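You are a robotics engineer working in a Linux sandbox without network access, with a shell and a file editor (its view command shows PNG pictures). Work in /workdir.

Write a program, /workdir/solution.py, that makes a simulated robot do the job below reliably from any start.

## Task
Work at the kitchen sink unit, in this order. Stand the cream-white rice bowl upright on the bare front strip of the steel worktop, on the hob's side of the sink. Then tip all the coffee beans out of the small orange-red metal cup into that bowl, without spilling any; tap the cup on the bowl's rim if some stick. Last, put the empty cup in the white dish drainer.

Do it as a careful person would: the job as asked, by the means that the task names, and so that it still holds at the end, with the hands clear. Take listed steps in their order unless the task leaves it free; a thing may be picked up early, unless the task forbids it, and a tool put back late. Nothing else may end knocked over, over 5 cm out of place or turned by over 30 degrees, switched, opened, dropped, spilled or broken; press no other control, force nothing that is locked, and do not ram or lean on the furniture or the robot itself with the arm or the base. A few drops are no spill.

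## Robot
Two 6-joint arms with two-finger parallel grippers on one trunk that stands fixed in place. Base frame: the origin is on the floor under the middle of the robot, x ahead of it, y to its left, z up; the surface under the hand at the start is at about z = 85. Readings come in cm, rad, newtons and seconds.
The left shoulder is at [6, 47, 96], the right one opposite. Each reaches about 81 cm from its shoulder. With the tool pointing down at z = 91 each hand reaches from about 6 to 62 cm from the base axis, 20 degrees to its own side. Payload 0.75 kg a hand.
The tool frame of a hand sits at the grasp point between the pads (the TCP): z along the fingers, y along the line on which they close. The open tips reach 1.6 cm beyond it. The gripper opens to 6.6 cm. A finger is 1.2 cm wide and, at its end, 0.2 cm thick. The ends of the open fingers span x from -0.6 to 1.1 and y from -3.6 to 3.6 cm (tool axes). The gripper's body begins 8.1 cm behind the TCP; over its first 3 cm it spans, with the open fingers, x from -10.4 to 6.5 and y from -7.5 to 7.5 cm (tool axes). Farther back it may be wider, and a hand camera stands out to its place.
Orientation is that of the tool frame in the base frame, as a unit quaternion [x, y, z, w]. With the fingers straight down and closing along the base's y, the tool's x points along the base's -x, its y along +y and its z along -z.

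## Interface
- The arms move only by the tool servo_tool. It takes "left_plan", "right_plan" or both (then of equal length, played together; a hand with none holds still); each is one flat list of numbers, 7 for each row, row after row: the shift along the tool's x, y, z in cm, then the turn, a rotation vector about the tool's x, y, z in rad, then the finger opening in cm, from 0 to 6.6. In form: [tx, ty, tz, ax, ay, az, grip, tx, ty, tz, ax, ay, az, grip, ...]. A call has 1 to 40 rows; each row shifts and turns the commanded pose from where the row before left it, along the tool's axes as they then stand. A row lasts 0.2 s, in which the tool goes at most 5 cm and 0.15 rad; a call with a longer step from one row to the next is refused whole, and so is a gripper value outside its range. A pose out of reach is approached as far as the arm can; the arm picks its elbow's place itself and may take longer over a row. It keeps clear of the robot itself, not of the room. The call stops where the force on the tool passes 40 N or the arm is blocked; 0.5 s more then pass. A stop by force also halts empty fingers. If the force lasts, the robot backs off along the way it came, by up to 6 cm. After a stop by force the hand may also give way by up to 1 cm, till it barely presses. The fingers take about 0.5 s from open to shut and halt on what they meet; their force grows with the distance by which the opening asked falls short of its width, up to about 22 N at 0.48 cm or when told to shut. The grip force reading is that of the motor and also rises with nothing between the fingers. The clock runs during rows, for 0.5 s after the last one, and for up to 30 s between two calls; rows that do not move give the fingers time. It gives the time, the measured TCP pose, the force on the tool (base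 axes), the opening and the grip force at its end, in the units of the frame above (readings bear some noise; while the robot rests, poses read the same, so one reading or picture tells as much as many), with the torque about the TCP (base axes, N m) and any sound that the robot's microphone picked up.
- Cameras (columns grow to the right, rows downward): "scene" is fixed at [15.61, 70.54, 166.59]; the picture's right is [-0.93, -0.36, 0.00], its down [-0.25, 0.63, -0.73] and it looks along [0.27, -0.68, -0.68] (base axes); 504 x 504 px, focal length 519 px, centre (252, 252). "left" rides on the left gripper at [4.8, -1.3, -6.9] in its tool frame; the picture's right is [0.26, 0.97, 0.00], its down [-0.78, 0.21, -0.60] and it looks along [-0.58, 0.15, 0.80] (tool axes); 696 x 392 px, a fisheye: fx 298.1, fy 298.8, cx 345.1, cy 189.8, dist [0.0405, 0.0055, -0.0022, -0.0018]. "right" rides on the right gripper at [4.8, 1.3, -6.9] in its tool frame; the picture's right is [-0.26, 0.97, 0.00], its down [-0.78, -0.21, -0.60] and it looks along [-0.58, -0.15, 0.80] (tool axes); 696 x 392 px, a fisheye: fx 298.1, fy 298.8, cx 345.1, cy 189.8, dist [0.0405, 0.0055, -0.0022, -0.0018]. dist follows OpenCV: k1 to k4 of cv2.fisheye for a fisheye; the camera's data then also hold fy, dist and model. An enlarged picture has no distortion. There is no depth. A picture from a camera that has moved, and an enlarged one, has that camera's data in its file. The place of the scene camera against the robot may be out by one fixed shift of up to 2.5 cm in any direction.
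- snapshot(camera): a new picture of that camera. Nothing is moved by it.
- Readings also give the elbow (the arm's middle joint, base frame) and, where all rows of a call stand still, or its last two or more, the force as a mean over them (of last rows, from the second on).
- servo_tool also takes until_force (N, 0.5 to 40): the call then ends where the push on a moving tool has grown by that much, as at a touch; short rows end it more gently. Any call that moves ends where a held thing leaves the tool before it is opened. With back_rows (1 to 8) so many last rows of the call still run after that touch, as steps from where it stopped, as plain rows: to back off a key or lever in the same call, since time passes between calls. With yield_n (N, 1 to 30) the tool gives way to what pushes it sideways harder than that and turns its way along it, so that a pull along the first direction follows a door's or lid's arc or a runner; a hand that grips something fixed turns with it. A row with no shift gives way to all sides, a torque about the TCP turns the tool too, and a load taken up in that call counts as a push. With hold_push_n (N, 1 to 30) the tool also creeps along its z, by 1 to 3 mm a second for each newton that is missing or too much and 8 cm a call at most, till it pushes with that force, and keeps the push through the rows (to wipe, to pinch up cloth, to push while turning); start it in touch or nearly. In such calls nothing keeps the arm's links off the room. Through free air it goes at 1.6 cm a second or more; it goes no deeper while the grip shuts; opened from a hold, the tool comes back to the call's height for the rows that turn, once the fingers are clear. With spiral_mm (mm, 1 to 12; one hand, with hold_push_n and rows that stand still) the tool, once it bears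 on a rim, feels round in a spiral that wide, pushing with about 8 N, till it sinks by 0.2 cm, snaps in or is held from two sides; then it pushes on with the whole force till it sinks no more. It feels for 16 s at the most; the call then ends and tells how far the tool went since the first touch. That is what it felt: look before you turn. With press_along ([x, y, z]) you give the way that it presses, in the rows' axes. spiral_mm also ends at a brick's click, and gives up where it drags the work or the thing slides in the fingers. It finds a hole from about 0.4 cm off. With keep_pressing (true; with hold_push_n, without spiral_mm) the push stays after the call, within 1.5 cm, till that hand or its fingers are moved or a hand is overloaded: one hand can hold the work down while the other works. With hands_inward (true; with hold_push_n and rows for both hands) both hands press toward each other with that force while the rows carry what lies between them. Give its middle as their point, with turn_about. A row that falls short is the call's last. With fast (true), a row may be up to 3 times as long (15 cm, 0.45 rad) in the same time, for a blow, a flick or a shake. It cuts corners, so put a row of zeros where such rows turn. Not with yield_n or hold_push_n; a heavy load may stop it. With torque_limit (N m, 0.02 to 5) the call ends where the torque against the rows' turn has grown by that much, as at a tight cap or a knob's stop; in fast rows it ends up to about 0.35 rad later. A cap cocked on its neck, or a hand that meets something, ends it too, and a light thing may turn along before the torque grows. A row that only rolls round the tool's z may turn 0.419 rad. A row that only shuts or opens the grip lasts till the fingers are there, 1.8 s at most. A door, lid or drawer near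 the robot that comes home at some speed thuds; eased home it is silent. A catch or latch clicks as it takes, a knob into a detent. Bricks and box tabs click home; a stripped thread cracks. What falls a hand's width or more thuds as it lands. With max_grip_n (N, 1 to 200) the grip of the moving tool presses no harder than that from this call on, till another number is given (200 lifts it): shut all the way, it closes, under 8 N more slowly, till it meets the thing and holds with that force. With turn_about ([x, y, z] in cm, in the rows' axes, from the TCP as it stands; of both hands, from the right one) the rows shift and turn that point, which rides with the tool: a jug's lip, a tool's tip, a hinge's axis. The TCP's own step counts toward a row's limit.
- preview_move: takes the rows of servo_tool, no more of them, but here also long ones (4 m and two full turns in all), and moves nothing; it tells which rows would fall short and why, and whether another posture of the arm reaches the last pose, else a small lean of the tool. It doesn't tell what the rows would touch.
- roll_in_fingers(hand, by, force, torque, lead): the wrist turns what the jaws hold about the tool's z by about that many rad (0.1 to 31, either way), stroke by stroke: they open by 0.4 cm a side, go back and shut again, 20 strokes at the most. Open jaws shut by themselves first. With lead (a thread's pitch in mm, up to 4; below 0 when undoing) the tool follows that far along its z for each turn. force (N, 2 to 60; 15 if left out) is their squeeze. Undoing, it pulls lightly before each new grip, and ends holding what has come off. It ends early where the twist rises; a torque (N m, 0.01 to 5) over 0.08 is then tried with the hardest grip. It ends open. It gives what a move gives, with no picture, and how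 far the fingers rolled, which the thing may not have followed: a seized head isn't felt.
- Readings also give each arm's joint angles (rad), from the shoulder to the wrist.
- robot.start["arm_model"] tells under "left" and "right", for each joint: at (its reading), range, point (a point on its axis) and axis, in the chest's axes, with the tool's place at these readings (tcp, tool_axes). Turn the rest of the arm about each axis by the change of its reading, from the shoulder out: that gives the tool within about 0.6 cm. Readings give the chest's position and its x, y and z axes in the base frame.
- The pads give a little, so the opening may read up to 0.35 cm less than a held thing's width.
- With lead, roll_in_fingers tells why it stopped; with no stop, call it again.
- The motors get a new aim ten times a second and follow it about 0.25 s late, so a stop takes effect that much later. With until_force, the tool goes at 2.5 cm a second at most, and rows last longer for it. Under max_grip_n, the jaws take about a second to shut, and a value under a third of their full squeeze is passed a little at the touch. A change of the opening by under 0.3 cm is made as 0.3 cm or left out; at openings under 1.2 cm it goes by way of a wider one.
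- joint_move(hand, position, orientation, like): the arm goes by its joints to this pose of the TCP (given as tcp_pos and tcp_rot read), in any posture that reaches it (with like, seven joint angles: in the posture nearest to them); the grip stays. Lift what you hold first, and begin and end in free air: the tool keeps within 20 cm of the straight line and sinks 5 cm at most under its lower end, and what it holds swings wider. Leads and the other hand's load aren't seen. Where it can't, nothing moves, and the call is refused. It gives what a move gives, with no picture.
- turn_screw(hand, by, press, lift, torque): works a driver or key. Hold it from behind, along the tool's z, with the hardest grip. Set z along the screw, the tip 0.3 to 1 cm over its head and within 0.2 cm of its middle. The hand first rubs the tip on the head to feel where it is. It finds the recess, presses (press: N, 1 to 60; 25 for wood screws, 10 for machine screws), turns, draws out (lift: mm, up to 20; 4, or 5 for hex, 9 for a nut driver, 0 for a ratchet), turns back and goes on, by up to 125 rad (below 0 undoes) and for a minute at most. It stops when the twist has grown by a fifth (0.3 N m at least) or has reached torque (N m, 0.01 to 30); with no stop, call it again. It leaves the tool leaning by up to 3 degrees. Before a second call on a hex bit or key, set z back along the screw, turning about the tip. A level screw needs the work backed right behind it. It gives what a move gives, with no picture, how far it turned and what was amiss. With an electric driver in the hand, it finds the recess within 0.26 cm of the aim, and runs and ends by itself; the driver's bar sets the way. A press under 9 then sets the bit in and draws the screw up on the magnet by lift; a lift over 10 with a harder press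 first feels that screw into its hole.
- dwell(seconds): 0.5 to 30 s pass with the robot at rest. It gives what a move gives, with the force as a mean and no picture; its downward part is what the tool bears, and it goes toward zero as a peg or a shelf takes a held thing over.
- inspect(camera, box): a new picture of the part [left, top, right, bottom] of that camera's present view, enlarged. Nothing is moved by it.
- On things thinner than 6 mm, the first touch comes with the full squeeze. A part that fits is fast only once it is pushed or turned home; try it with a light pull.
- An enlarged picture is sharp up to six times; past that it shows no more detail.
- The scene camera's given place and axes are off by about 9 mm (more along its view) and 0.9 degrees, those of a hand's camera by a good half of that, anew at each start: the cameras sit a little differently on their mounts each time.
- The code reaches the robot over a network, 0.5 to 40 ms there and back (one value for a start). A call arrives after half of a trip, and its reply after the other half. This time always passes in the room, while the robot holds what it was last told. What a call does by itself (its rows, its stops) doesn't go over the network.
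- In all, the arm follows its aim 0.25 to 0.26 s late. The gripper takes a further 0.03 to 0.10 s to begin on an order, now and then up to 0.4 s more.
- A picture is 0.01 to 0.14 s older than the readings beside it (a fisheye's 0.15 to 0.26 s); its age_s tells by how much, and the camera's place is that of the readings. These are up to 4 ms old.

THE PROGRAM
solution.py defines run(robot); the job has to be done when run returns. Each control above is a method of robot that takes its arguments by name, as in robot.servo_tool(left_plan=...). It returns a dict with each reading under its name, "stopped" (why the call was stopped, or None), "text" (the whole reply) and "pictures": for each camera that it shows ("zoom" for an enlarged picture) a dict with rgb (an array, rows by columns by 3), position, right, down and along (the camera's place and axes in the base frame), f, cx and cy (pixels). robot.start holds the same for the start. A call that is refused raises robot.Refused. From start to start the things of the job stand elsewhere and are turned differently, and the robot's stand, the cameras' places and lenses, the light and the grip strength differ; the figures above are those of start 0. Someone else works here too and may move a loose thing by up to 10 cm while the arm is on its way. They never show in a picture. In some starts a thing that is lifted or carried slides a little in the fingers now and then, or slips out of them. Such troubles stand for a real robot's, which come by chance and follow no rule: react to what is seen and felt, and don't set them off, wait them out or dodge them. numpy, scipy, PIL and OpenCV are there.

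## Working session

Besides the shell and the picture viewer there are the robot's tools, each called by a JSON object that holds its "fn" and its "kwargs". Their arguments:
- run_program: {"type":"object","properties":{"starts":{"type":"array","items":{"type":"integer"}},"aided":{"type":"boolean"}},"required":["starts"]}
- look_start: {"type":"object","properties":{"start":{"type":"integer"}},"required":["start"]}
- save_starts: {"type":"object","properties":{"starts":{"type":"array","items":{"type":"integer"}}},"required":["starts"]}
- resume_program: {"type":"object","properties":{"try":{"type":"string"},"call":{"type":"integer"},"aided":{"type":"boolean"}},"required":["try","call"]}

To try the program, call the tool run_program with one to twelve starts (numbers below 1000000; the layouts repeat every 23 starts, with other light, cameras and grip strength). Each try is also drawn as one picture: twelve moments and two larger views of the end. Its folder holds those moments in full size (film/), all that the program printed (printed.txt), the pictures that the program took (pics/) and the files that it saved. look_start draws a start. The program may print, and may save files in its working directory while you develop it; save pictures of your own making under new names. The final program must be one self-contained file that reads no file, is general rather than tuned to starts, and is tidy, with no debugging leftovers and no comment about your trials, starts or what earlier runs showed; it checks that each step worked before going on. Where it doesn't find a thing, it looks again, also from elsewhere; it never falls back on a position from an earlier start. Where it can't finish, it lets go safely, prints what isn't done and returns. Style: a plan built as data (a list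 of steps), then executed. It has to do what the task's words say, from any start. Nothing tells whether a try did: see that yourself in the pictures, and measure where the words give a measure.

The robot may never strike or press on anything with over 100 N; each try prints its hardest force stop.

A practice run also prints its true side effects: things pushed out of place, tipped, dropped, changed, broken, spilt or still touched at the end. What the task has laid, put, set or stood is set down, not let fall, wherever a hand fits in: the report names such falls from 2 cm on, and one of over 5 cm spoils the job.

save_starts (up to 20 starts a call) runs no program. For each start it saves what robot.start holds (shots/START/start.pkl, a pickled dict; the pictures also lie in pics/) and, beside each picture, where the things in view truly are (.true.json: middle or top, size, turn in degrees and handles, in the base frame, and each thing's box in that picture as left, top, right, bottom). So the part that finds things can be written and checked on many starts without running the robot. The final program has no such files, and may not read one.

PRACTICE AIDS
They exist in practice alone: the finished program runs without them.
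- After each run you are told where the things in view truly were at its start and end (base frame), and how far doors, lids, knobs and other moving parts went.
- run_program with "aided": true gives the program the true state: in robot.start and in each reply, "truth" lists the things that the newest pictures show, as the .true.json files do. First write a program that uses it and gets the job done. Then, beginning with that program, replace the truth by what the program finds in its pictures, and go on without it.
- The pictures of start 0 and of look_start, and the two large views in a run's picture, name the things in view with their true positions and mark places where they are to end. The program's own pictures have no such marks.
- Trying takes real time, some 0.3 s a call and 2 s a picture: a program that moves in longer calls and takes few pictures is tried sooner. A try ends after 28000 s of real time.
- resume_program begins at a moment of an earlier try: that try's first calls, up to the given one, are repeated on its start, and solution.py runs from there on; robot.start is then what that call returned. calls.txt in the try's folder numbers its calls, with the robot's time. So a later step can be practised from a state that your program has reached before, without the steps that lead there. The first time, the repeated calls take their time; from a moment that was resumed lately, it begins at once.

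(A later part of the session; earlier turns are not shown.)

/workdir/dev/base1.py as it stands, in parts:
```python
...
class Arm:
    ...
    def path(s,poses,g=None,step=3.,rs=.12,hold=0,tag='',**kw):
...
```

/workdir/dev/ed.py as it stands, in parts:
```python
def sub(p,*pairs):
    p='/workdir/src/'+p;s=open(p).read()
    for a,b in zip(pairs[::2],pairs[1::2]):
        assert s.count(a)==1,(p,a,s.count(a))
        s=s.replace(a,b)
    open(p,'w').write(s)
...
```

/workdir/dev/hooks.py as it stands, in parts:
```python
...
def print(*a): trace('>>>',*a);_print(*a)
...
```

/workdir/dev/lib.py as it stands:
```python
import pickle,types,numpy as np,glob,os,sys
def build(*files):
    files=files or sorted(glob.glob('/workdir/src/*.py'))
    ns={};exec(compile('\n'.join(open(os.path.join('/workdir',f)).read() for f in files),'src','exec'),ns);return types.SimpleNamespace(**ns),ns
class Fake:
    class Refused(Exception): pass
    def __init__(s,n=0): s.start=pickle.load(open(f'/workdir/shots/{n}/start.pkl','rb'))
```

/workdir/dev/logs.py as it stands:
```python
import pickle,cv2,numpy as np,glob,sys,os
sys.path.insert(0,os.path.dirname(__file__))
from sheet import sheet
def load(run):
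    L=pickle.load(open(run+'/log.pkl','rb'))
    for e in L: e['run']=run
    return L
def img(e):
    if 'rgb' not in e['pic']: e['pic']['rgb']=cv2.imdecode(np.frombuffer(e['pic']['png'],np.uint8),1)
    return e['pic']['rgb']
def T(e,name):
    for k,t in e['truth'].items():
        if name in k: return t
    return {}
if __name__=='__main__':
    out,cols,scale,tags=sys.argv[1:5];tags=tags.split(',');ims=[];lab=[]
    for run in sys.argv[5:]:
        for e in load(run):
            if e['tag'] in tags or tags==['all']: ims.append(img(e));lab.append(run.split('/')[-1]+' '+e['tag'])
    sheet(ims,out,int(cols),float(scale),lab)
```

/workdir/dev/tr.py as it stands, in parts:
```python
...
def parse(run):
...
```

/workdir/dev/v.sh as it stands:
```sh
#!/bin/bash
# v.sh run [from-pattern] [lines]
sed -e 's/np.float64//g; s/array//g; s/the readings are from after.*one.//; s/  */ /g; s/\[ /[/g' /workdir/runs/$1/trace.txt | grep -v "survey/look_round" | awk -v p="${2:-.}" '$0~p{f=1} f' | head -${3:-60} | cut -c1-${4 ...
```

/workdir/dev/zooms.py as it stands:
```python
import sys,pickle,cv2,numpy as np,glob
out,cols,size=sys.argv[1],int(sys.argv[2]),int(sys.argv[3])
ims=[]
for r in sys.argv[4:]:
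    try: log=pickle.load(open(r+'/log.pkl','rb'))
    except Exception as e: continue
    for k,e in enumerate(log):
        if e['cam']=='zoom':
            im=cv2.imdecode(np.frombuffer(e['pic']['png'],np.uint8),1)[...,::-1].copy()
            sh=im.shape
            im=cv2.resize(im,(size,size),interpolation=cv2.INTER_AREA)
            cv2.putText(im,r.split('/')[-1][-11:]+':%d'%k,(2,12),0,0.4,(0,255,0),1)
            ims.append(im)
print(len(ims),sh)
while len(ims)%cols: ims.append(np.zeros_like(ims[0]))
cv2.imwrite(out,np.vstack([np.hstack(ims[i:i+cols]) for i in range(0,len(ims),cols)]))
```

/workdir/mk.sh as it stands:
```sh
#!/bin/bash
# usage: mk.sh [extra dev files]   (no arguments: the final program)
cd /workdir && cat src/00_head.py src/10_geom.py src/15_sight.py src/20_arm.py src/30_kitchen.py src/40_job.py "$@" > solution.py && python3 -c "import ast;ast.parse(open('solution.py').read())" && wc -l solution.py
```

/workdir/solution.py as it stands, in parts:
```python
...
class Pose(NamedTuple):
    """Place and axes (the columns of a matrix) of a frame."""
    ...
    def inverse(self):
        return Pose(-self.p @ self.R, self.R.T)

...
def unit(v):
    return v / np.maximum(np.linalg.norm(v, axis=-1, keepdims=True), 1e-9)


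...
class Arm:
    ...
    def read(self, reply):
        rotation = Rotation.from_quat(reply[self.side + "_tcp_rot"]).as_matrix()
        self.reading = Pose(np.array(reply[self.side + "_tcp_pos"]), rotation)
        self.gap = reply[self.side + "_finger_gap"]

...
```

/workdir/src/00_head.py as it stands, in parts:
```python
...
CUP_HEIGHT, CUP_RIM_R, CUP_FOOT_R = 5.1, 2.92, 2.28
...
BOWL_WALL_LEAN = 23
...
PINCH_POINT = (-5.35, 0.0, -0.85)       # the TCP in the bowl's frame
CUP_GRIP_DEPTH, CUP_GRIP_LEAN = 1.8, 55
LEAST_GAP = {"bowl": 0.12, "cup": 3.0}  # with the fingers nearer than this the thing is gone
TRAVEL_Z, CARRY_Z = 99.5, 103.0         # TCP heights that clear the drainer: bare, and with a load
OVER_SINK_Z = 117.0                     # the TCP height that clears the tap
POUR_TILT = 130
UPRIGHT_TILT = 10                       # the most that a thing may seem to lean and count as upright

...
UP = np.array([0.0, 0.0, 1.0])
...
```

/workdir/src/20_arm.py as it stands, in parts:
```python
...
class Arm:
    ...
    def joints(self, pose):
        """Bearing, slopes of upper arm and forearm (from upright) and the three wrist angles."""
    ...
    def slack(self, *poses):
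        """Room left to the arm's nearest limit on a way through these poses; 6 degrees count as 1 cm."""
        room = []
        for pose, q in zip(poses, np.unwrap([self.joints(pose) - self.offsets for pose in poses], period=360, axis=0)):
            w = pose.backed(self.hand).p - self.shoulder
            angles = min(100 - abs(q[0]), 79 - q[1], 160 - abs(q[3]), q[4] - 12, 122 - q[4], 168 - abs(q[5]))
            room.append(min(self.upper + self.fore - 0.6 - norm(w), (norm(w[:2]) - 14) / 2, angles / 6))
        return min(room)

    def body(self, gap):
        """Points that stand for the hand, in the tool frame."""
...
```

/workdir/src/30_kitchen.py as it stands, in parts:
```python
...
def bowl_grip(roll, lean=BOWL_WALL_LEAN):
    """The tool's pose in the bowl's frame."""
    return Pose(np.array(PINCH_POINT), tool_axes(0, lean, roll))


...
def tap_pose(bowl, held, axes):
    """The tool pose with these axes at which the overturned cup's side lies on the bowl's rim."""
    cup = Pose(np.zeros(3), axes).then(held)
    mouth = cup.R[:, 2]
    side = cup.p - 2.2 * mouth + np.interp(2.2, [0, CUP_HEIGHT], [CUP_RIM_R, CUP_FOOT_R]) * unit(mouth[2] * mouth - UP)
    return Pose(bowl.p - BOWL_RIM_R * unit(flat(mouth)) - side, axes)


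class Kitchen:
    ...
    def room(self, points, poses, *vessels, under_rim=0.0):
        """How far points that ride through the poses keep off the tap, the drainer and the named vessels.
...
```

```bash
cd /workdir/dev && cat > d1.py <<'E'
from b3 import *
for r in sys.argv[1:]:
    L=load('/workdir/runs/'+r);last=None
    for k,e in enumerate(L):
        t=[t for n,t in e['truth'].items() if 'drainer' in n]
        c=t and t[0]['centre']
        if c!=last: print(r,k,e['tag'],c)
        last=c
E
python3 d1.py 022_start68; cd ..; dev/v.sh 022_start68 take_bowl 40 230
```

```text
022_start68 0 survey/find_round/scene [59.7, 2.7, 90.1]
022_start68 15 take_bowl/check_grip [59.5, 2.5, 90.1]
36 r 55.1 take_bowl/locate/make_out/travel/move p [50.07 -1.53 100.99] -goal [-0.15 0.19 0.39] F [1. 2. 5.] gap 6.6 B [56.0, 2.9, 89.0] 1 C [33.7, -15.5, 87.5] 0
37 r 56.0 take_bowl/locate/make_out p [50.09 -1.54 100.96] -goal [-0.13 0.17 0.36] F [3. 3. 7.] gap 6.6 B [56.0, 2.9, 89.0] 1 C [33.7, -15.5, 87.5] 0
38 PIC 12 take_bowl/locate/make_out
 fit [56.16 3.92 91.2 ] tilt 2 shift [-0.34 -0.33 0.3 ] support 0.89
 fit [56.16 3.92 91.21] tilt 1 shift [0.91 0.92 -0.79] support 0.90
 fit [48.2 12.87 92.65] tilt 3 shift [-0.3 -0.88 0.65] support 0.58
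 fit [56.17 3.92 91.2 ] tilt 1 shift [0.3 0.17 -0.13] support 0.90
 NOTE bowl [56.16 3.92 91.21] tilt 1 true [56.0, 2.9, 89.0]
 PLAN cup_grasp right 0.1s [(([33.82, -14.95, 87.94]), '-1/53')]
 PLAN stowage right 0.9s (([59.14, 6.69, 89.4 ]), '50/55')
 PLAN cup_grasp left 0.1s [(([33.82, -14.95, 87.94]), '-37/54')]
 PLAN stowage left 1.2s (([61.5 , 0.97, 89.4 ]), '-20/55')
 PLAN pour right 0.1s (-20, -1)
 PLAN bowl_move right 0.2s [(([52.06, 0.48, 90.36]), '40/23'), (([33.28, -38.8 , 90.05]), '40/23')]
39 r 62.4 take_bowl/pick_up/travel/move p [49.67 -1.51 97.95] -goal [0.01 0.03 0.23] F [8. 8. 6.] gap 6.6 B [56.0, 2.9, 89.0] 1 C [33.7, -15.5, 87.5] 0
40 r 63.7 take_bowl/pick_up/track p [49.64 -1.54 97.51] -goal [-0.03 -0.01 -0.21] F [10. 10. 7.] gap 3.5 B [56.0, 2.9, 89.0] 1 C [33.7, -15.5, 87.5] 0
41 r 64.6 take_bowl/pick_up p [49.63 -1.54 97.47] -goal [-0.04 -0.01 -0.25] F [8. 9. 7.] gap 3.5 B [56.0, 2.9, 89.0] 1 C [33.7, -15.5, 87.5] 0
42 PIC 13 take_bowl/pick_up
 fit [56.04 3.84 91.09] tilt 3 shift [-0.13 -0.08 -0.12] support 0.78
43 r 65.7 take_bowl/pick_up/track p [49.94 -1.17 96.18] -goal [-0.19 -0.06 0.21] F [-11. -12. -0.] gap 3.5 B [56.0, 2.9, 89.0] 1 C [33.7, -15.5, 87.5] 0
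44 r 66.8 take_bowl/pick_up/track p [50.48 -0.57 94.11] -goal [-0.11 0.11 -0.1 ] F [-22. -23. -4.] gap 3.5 B [56.0, 2.9, 89.0] 1 C [33.7, -15.5, 87.5] 0
45 r 67.7 take_bowl/pick_up p [50.52 -0.53 94.14] -goal [-0.07 0.15 -0.07] F [-22. -22. -5.] gap 3.5 B [56.0, 2.9, 89.0] 1 C [33.7, -15.5, 87.5] 0
46 PIC 14 take_bowl/pick_up
 fit [56. 3.76 91.24] tilt 2 shift [-0.04 -0.08 0.15] support 0.57
47 r 68.8 take_bowl/pick_up/track p [50.96 -0.34 92.92] -goal [-0.07 -0.01 0.04] F [-22. -23. -5.] gap 3.5 B [56.0, 2.9, 89.0] 1 C [33.7, -15.5, 87.5] 0
48 r 69.7 take_bowl/pick_up/track p [51.28 -0. 91.49] -goal [-0.18 -0.01 -0.07] F [-20. -20. -2.] gap 3.5 B [56.0, 2.9, 89.0] 1 C [33.7, -15.5, 87.5] 0
49 r 70.8 take_bowl/pick_up/track p [52.1 0.49 90.23] -goal [0.19 0.13 0. ] F [-24. -25. -4.] gap 3.5 B [56.0, 2.9, 89.0] 1 C [33.7, -15.5, 87.5] 0
50 r 71.7 take_bowl/pick_up/settle p [52.04 0.47 90.12] -goal [0.13 0.11 -0.11] F [12. 14. 7.] gap 3.5 B [56.0, 2.9, 89.0] 1 C [33.7, -15.5, 87.5] 0
51 r 72.7 take_bowl/pick_up/settle p [52. 0.44 90.14] -goal [0.09 0.08 -0.1 ] F [24. 26. 11.] gap 3.5 B [56.0, 2.9, 89.0] 1 C [33.7, -15.5, 87.5] 0
52 r 73.6 take_bowl/pick_up/settle p [51.92 0.34 90.11] -goal [0.01 -0.02 -0.12] F [24. 26. 11.] gap 3.5 B [55.9, 2.8, 89.0] 1 C [33.7, -15.5, 87.5] 0
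53 r 75.1 take_bowl/pick_up/set_grip p [51.87 0.25 90.1 ] -goal [-0.04 -0.11 -0.13] F [22. 23. 10.] gap 0.49 B [55.9, 2.6, 89.2] 4 C [33.7, -15.5, 87.5] 0
54 r 76.8 take_bowl/pick_up/move p [51.8 0.3 92.5] -goal [-0.11 -0.06 -0.73] F [-20. -20. -7.] gap 0.49 B [55.8, 2.6, 91.5] 3 C [33.7, -15.5, 87.5] 0
55 r 79.3 take_bowl/move p [49.79 -1.64 99.24] -goal [-0.62 -0.74 -3.76] F [1. -0. -10.] gap 0.49 B [53.7, 0.6, 98.0] 1 C [33.7, -15.5, 87.5] 0
56 r 80.7 take_bowl/settle p [49.31 -2.14 101.53] -goal [-1.1 -1.24 -1.47] F [8. 8. -5.] gap 0.49 B [53.2, 0.2, 100.4] 1 C [33.7, -15.5, 87.5] 0
57 r 81.8 take_bowl/settle p [49.05 -2.3 101.51] -goal [-1.35 -1.4 -1.49] F [15. 16. 1.] gap 0.49 B [53.0, 0.0, 100.4] 1 C [33.7, -15.5, 87.5] 0
58 r 83.1 take_bowl/settle p [49.09 -2.25 101.57] -goal [-1.31 -1.36 -1.43] F [19. 21. 4.] gap 0.49 B [53.0, 0.0, 100.4] 1 C [33.7, -15.5, 87.5] 0
59 r 84.2 take_bowl/settle p [49.09 -2.25 101.59] -goal [-1.31 -1.36 -1.41] F [17. 18. 2.] gap 0.49 B [53.0, 0.0, 100.5] 1 C [33.7, -15.5, 87.5] 0
60 r 85.2 take_bowl/check_grip p [49.09 -2.26 101.62] -goal [-1.31 -1.37 -1.38] F [16. 18. 2.] gap 0.49 B [53.0, 0.0, 100.5] 1 C [33.7, -15.5, 87.5] 0
61 PIC 15 take_bowl/check_grip
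 fit [49. -2.46 101.99] tilt 157 shift [-0.1 -0.14 0.4 ] support 0.85
```

```bash
cd /workdir && ./mk.sh && awk 'length>120{print FILENAME": "FNR": "length}' src/*.py; awk 'length>116' solution.py | wc -l; python3 - <<'E'
import ast,re,collections
s=open('/workdir/solution.py').read();t=ast.parse(s)
names=collections.Counter(re.findall(r'[A-Za-z_][A-Za-z_0-9]*',s))
for n in ast.walk(t):
    if isinstance(n,(ast.FunctionDef,ast.ClassDef)) and names[n.name]<2: print('unused def',n.name)
    if isinstance(n,ast.Name) and isinstance(n.ctx,ast.Store) and names[n.id]<2: print('unused',n.id)
    if isinstance(n,ast.Attribute) and isinstance(n.ctx,ast.Store) and names[n.attr]<2: print('unused attr',n.attr)
    if isinstance(n,ast.alias) and names[(n.asname or n.name).split('.')[0]]<2: print('unused import',n.name)
# unused locals / args
for f in ast.walk(t):
    if isinstance(f,ast.FunctionDef):
        loads={n.id for n in ast.walk(f) if isinstance(n,ast.Name) and isinstance(n.ctx,ast.Load)}
        stores={n.id for n in ast.walk(f) if isinstance(n,ast.Name) and isinstance(n.ctx,ast.Store)}|{a.arg for a in f.args.args}
        u=stores-loads-{'_','self'}
        if u: print(f.name,u)
E
python3 --version
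```

```text
1333 solution.py
src/30_kitchen.py: 143: 124
src/30_kitchen.py: 199: 124
6
Python 3.13.15
```

```bash
cd /workdir && python3 dev/zooms.py /tmp/z.png 6 260 runs/022_start* ; sed -n 140,145p src/30_kitchen.py; sed -n 196,200p src/30_kitchen.py; awk 'length>116' solution.py
```

```text
12 (696, 696, 3)
            slack = arm.slack(pose, pose.backed(8))
            if slack > 0 and lowest(pose, hand) > self.floor_under(bowl.p) + 2 and pose.R[2, 2] < -0.6:
                if (room := self.room(hand, [pose, pose.backed(4)], "cup")) > 0.4:
                    awkward = abs(lean - BOWL_WALL_LEAN) / 15 + abs(arm.joints(pose)[5]) / 300 + 0.3 * (roll * arm.sign < 0)
                    options.append((0.7 * min(slack, 2) + min(room, 2) - awkward, (pose, bowl_grip(roll).inverse())))
        return best_of(options)
    def tap(self, arm, bowl, held, path):
        """The pose that lays the cup on the rim, tipped as nearly as may be as at the end of the pour."""
        taps = (tap_pose(bowl, held, pose.R) for pose in path[:-7:-1])
        return next((tap for tap in taps if arm.slack(tap) > 0 and self.room(arm.body(arm.gap), [tap], "bowl") > 0.6), None)

        return Pose(self.shoulder + self.upper * upper[:, 2] + self.fore * fore[:, 2] + self.hand * axes[:, 2], axes)
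        for pose, q in zip(poses, np.unwrap([self.joints(pose) - self.offsets for pose in poses], period=360, axis=0)):
    side = cup.p - 2.2 * mouth + np.interp(2.2, [0, CUP_HEIGHT], [CUP_RIM_R, CUP_FOOT_R]) * unit(mouth[2] * mouth - UP)
                    awkward = abs(lean - BOWL_WALL_LEAN) / 15 + abs(arm.joints(pose)[5]) / 300 + 0.3 * (roll * arm.sign < 0)
                    options.append((0.7 * min(slack, 2) + min(room, 2) - awkward, (pose, bowl_grip(roll).inverse())))
        return next((tap for tap in taps if arm.slack(tap) > 0 and self.room(arm.body(arm.gap), [tap], "bowl") > 0.6), None)
```

View /tmp/z.png

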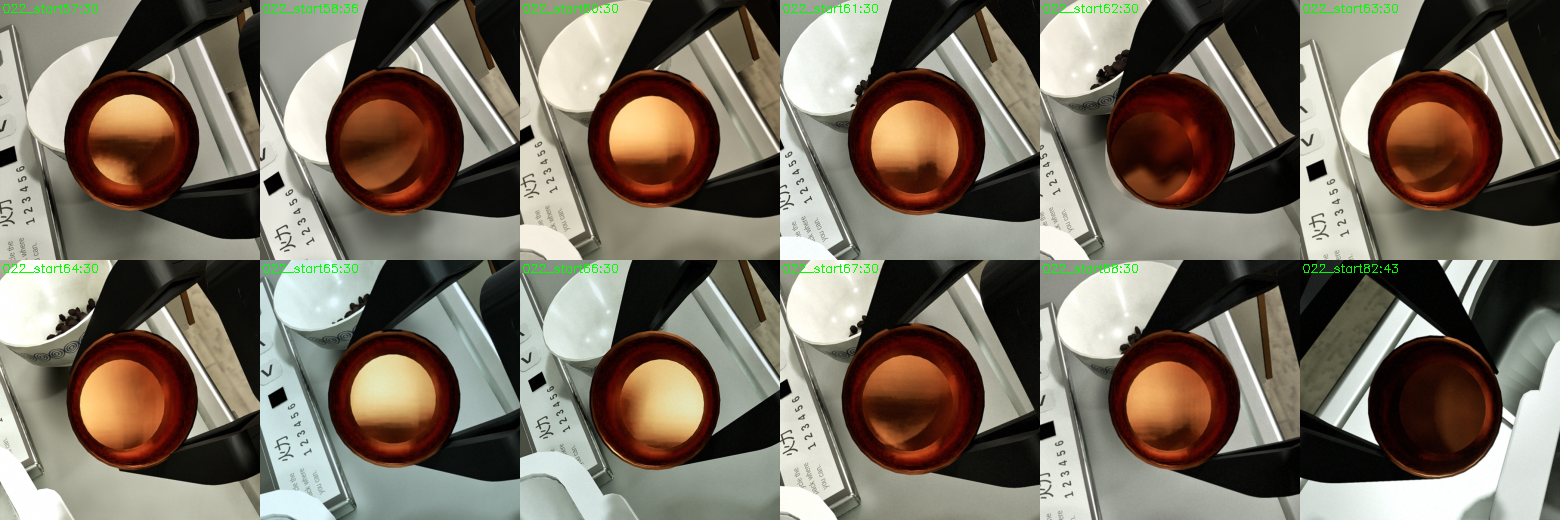

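```bash
cd /workdir/dev && python3 - <<'E'
from ed import *
sub('20_arm.py','''        return Pose(self.shoulder + self.upper * upper[:, 2] + self.fore * fore[:, 2] + self.hand * axes[:, 2], axes)
''','''        wrist = self.shoulder + self.upper * upper[:, 2] + self.fore * fore[:, 2]
        return Pose(wrist + self.hand * axes[:, 2], axes)
''','''        room = []
        for pose, q in zip(poses, np.unwrap([self.joints(pose) - self.offsets for pose in poses], period=360, axis=0)):
''','''        way, room = np.unwrap([self.joints(pose) - self.offsets for pose in poses], period=360, axis=0), []
        for pose, q in zip(poses, way):
''')
sub('30_kitchen.py','''    mouth = cup.R[:, 2]
    side = cup.p - 2.2 * mouth + np.interp(2.2, [0, CUP_HEIGHT], [CUP_RIM_R, CUP_FOOT_R]) * unit(mouth[2] * mouth - UP)
''','''    mouth, radius = cup.R[:, 2], np.interp(CUP_TAP_DEPTH, [0, CUP_HEIGHT], [CUP_RIM_R, CUP_FOOT_R])
    side = cup.p - CUP_TAP_DEPTH * mouth + radius * unit(mouth[2] * mouth - UP)
''','''                    awkward = abs(lean - BOWL_WALL_LEAN) / 15 + abs(arm.joints(pose)[5]) / 300 + 0.3 * (roll * arm.sign < 0)
                    options.append((0.7 * min(slack, 2) + min(room, 2) - awkward, (pose, bowl_grip(roll).inverse())))
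''','''                    twisted = abs(arm.joints(pose)[5]) / 300 + 0.3 * (roll * arm.sign < 0)
                    merit = 0.7 * min(slack, 2) + min(room, 2) - abs(lean - BOWL_WALL_LEAN) / 15 - twisted
                    options.append((merit, (pose, bowl_grip(roll).inverse())))
''','''        taps = (tap_pose(bowl, held, pose.R) for pose in path[:-7:-1])
        return next((tap for tap in taps if arm.slack(tap) > 0 and self.room(arm.body(arm.gap), [tap], "bowl") > 0.6), None)
''','''        hand, taps = arm.body(arm.gap), (tap_pose(bowl, held, pose.R) for pose in path[:-7:-1])
        return next((tap for tap in taps if arm.slack(tap) > 0 and self.room(hand, [tap], "bowl") > 0.6), None)
''')
sub('00_head.py','''CUP_GRIP_DEPTH, CUP_GRIP_LEAN = 1.8, 55
''','''CUP_GRIP_DEPTH, CUP_GRIP_LEAN = 1.8, 55
CUP_TAP_DEPTH = 2.2                     # how far below its mouth the cup's side meets the bowl's rim
''','''POUR_TILT = 130
''','''POUR_TILT = 130                         # of the cup, at the end of the pour
''')
E
cd .. && ./mk.sh && awk 'length>116' solution.py | wc -l && cp solution.py dev/final_v1.py && grep -n -i -E "truth|debug|open\(|pickle|start[0-9]|trial" solution.py
```

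```text
1336 solution.py
0
```

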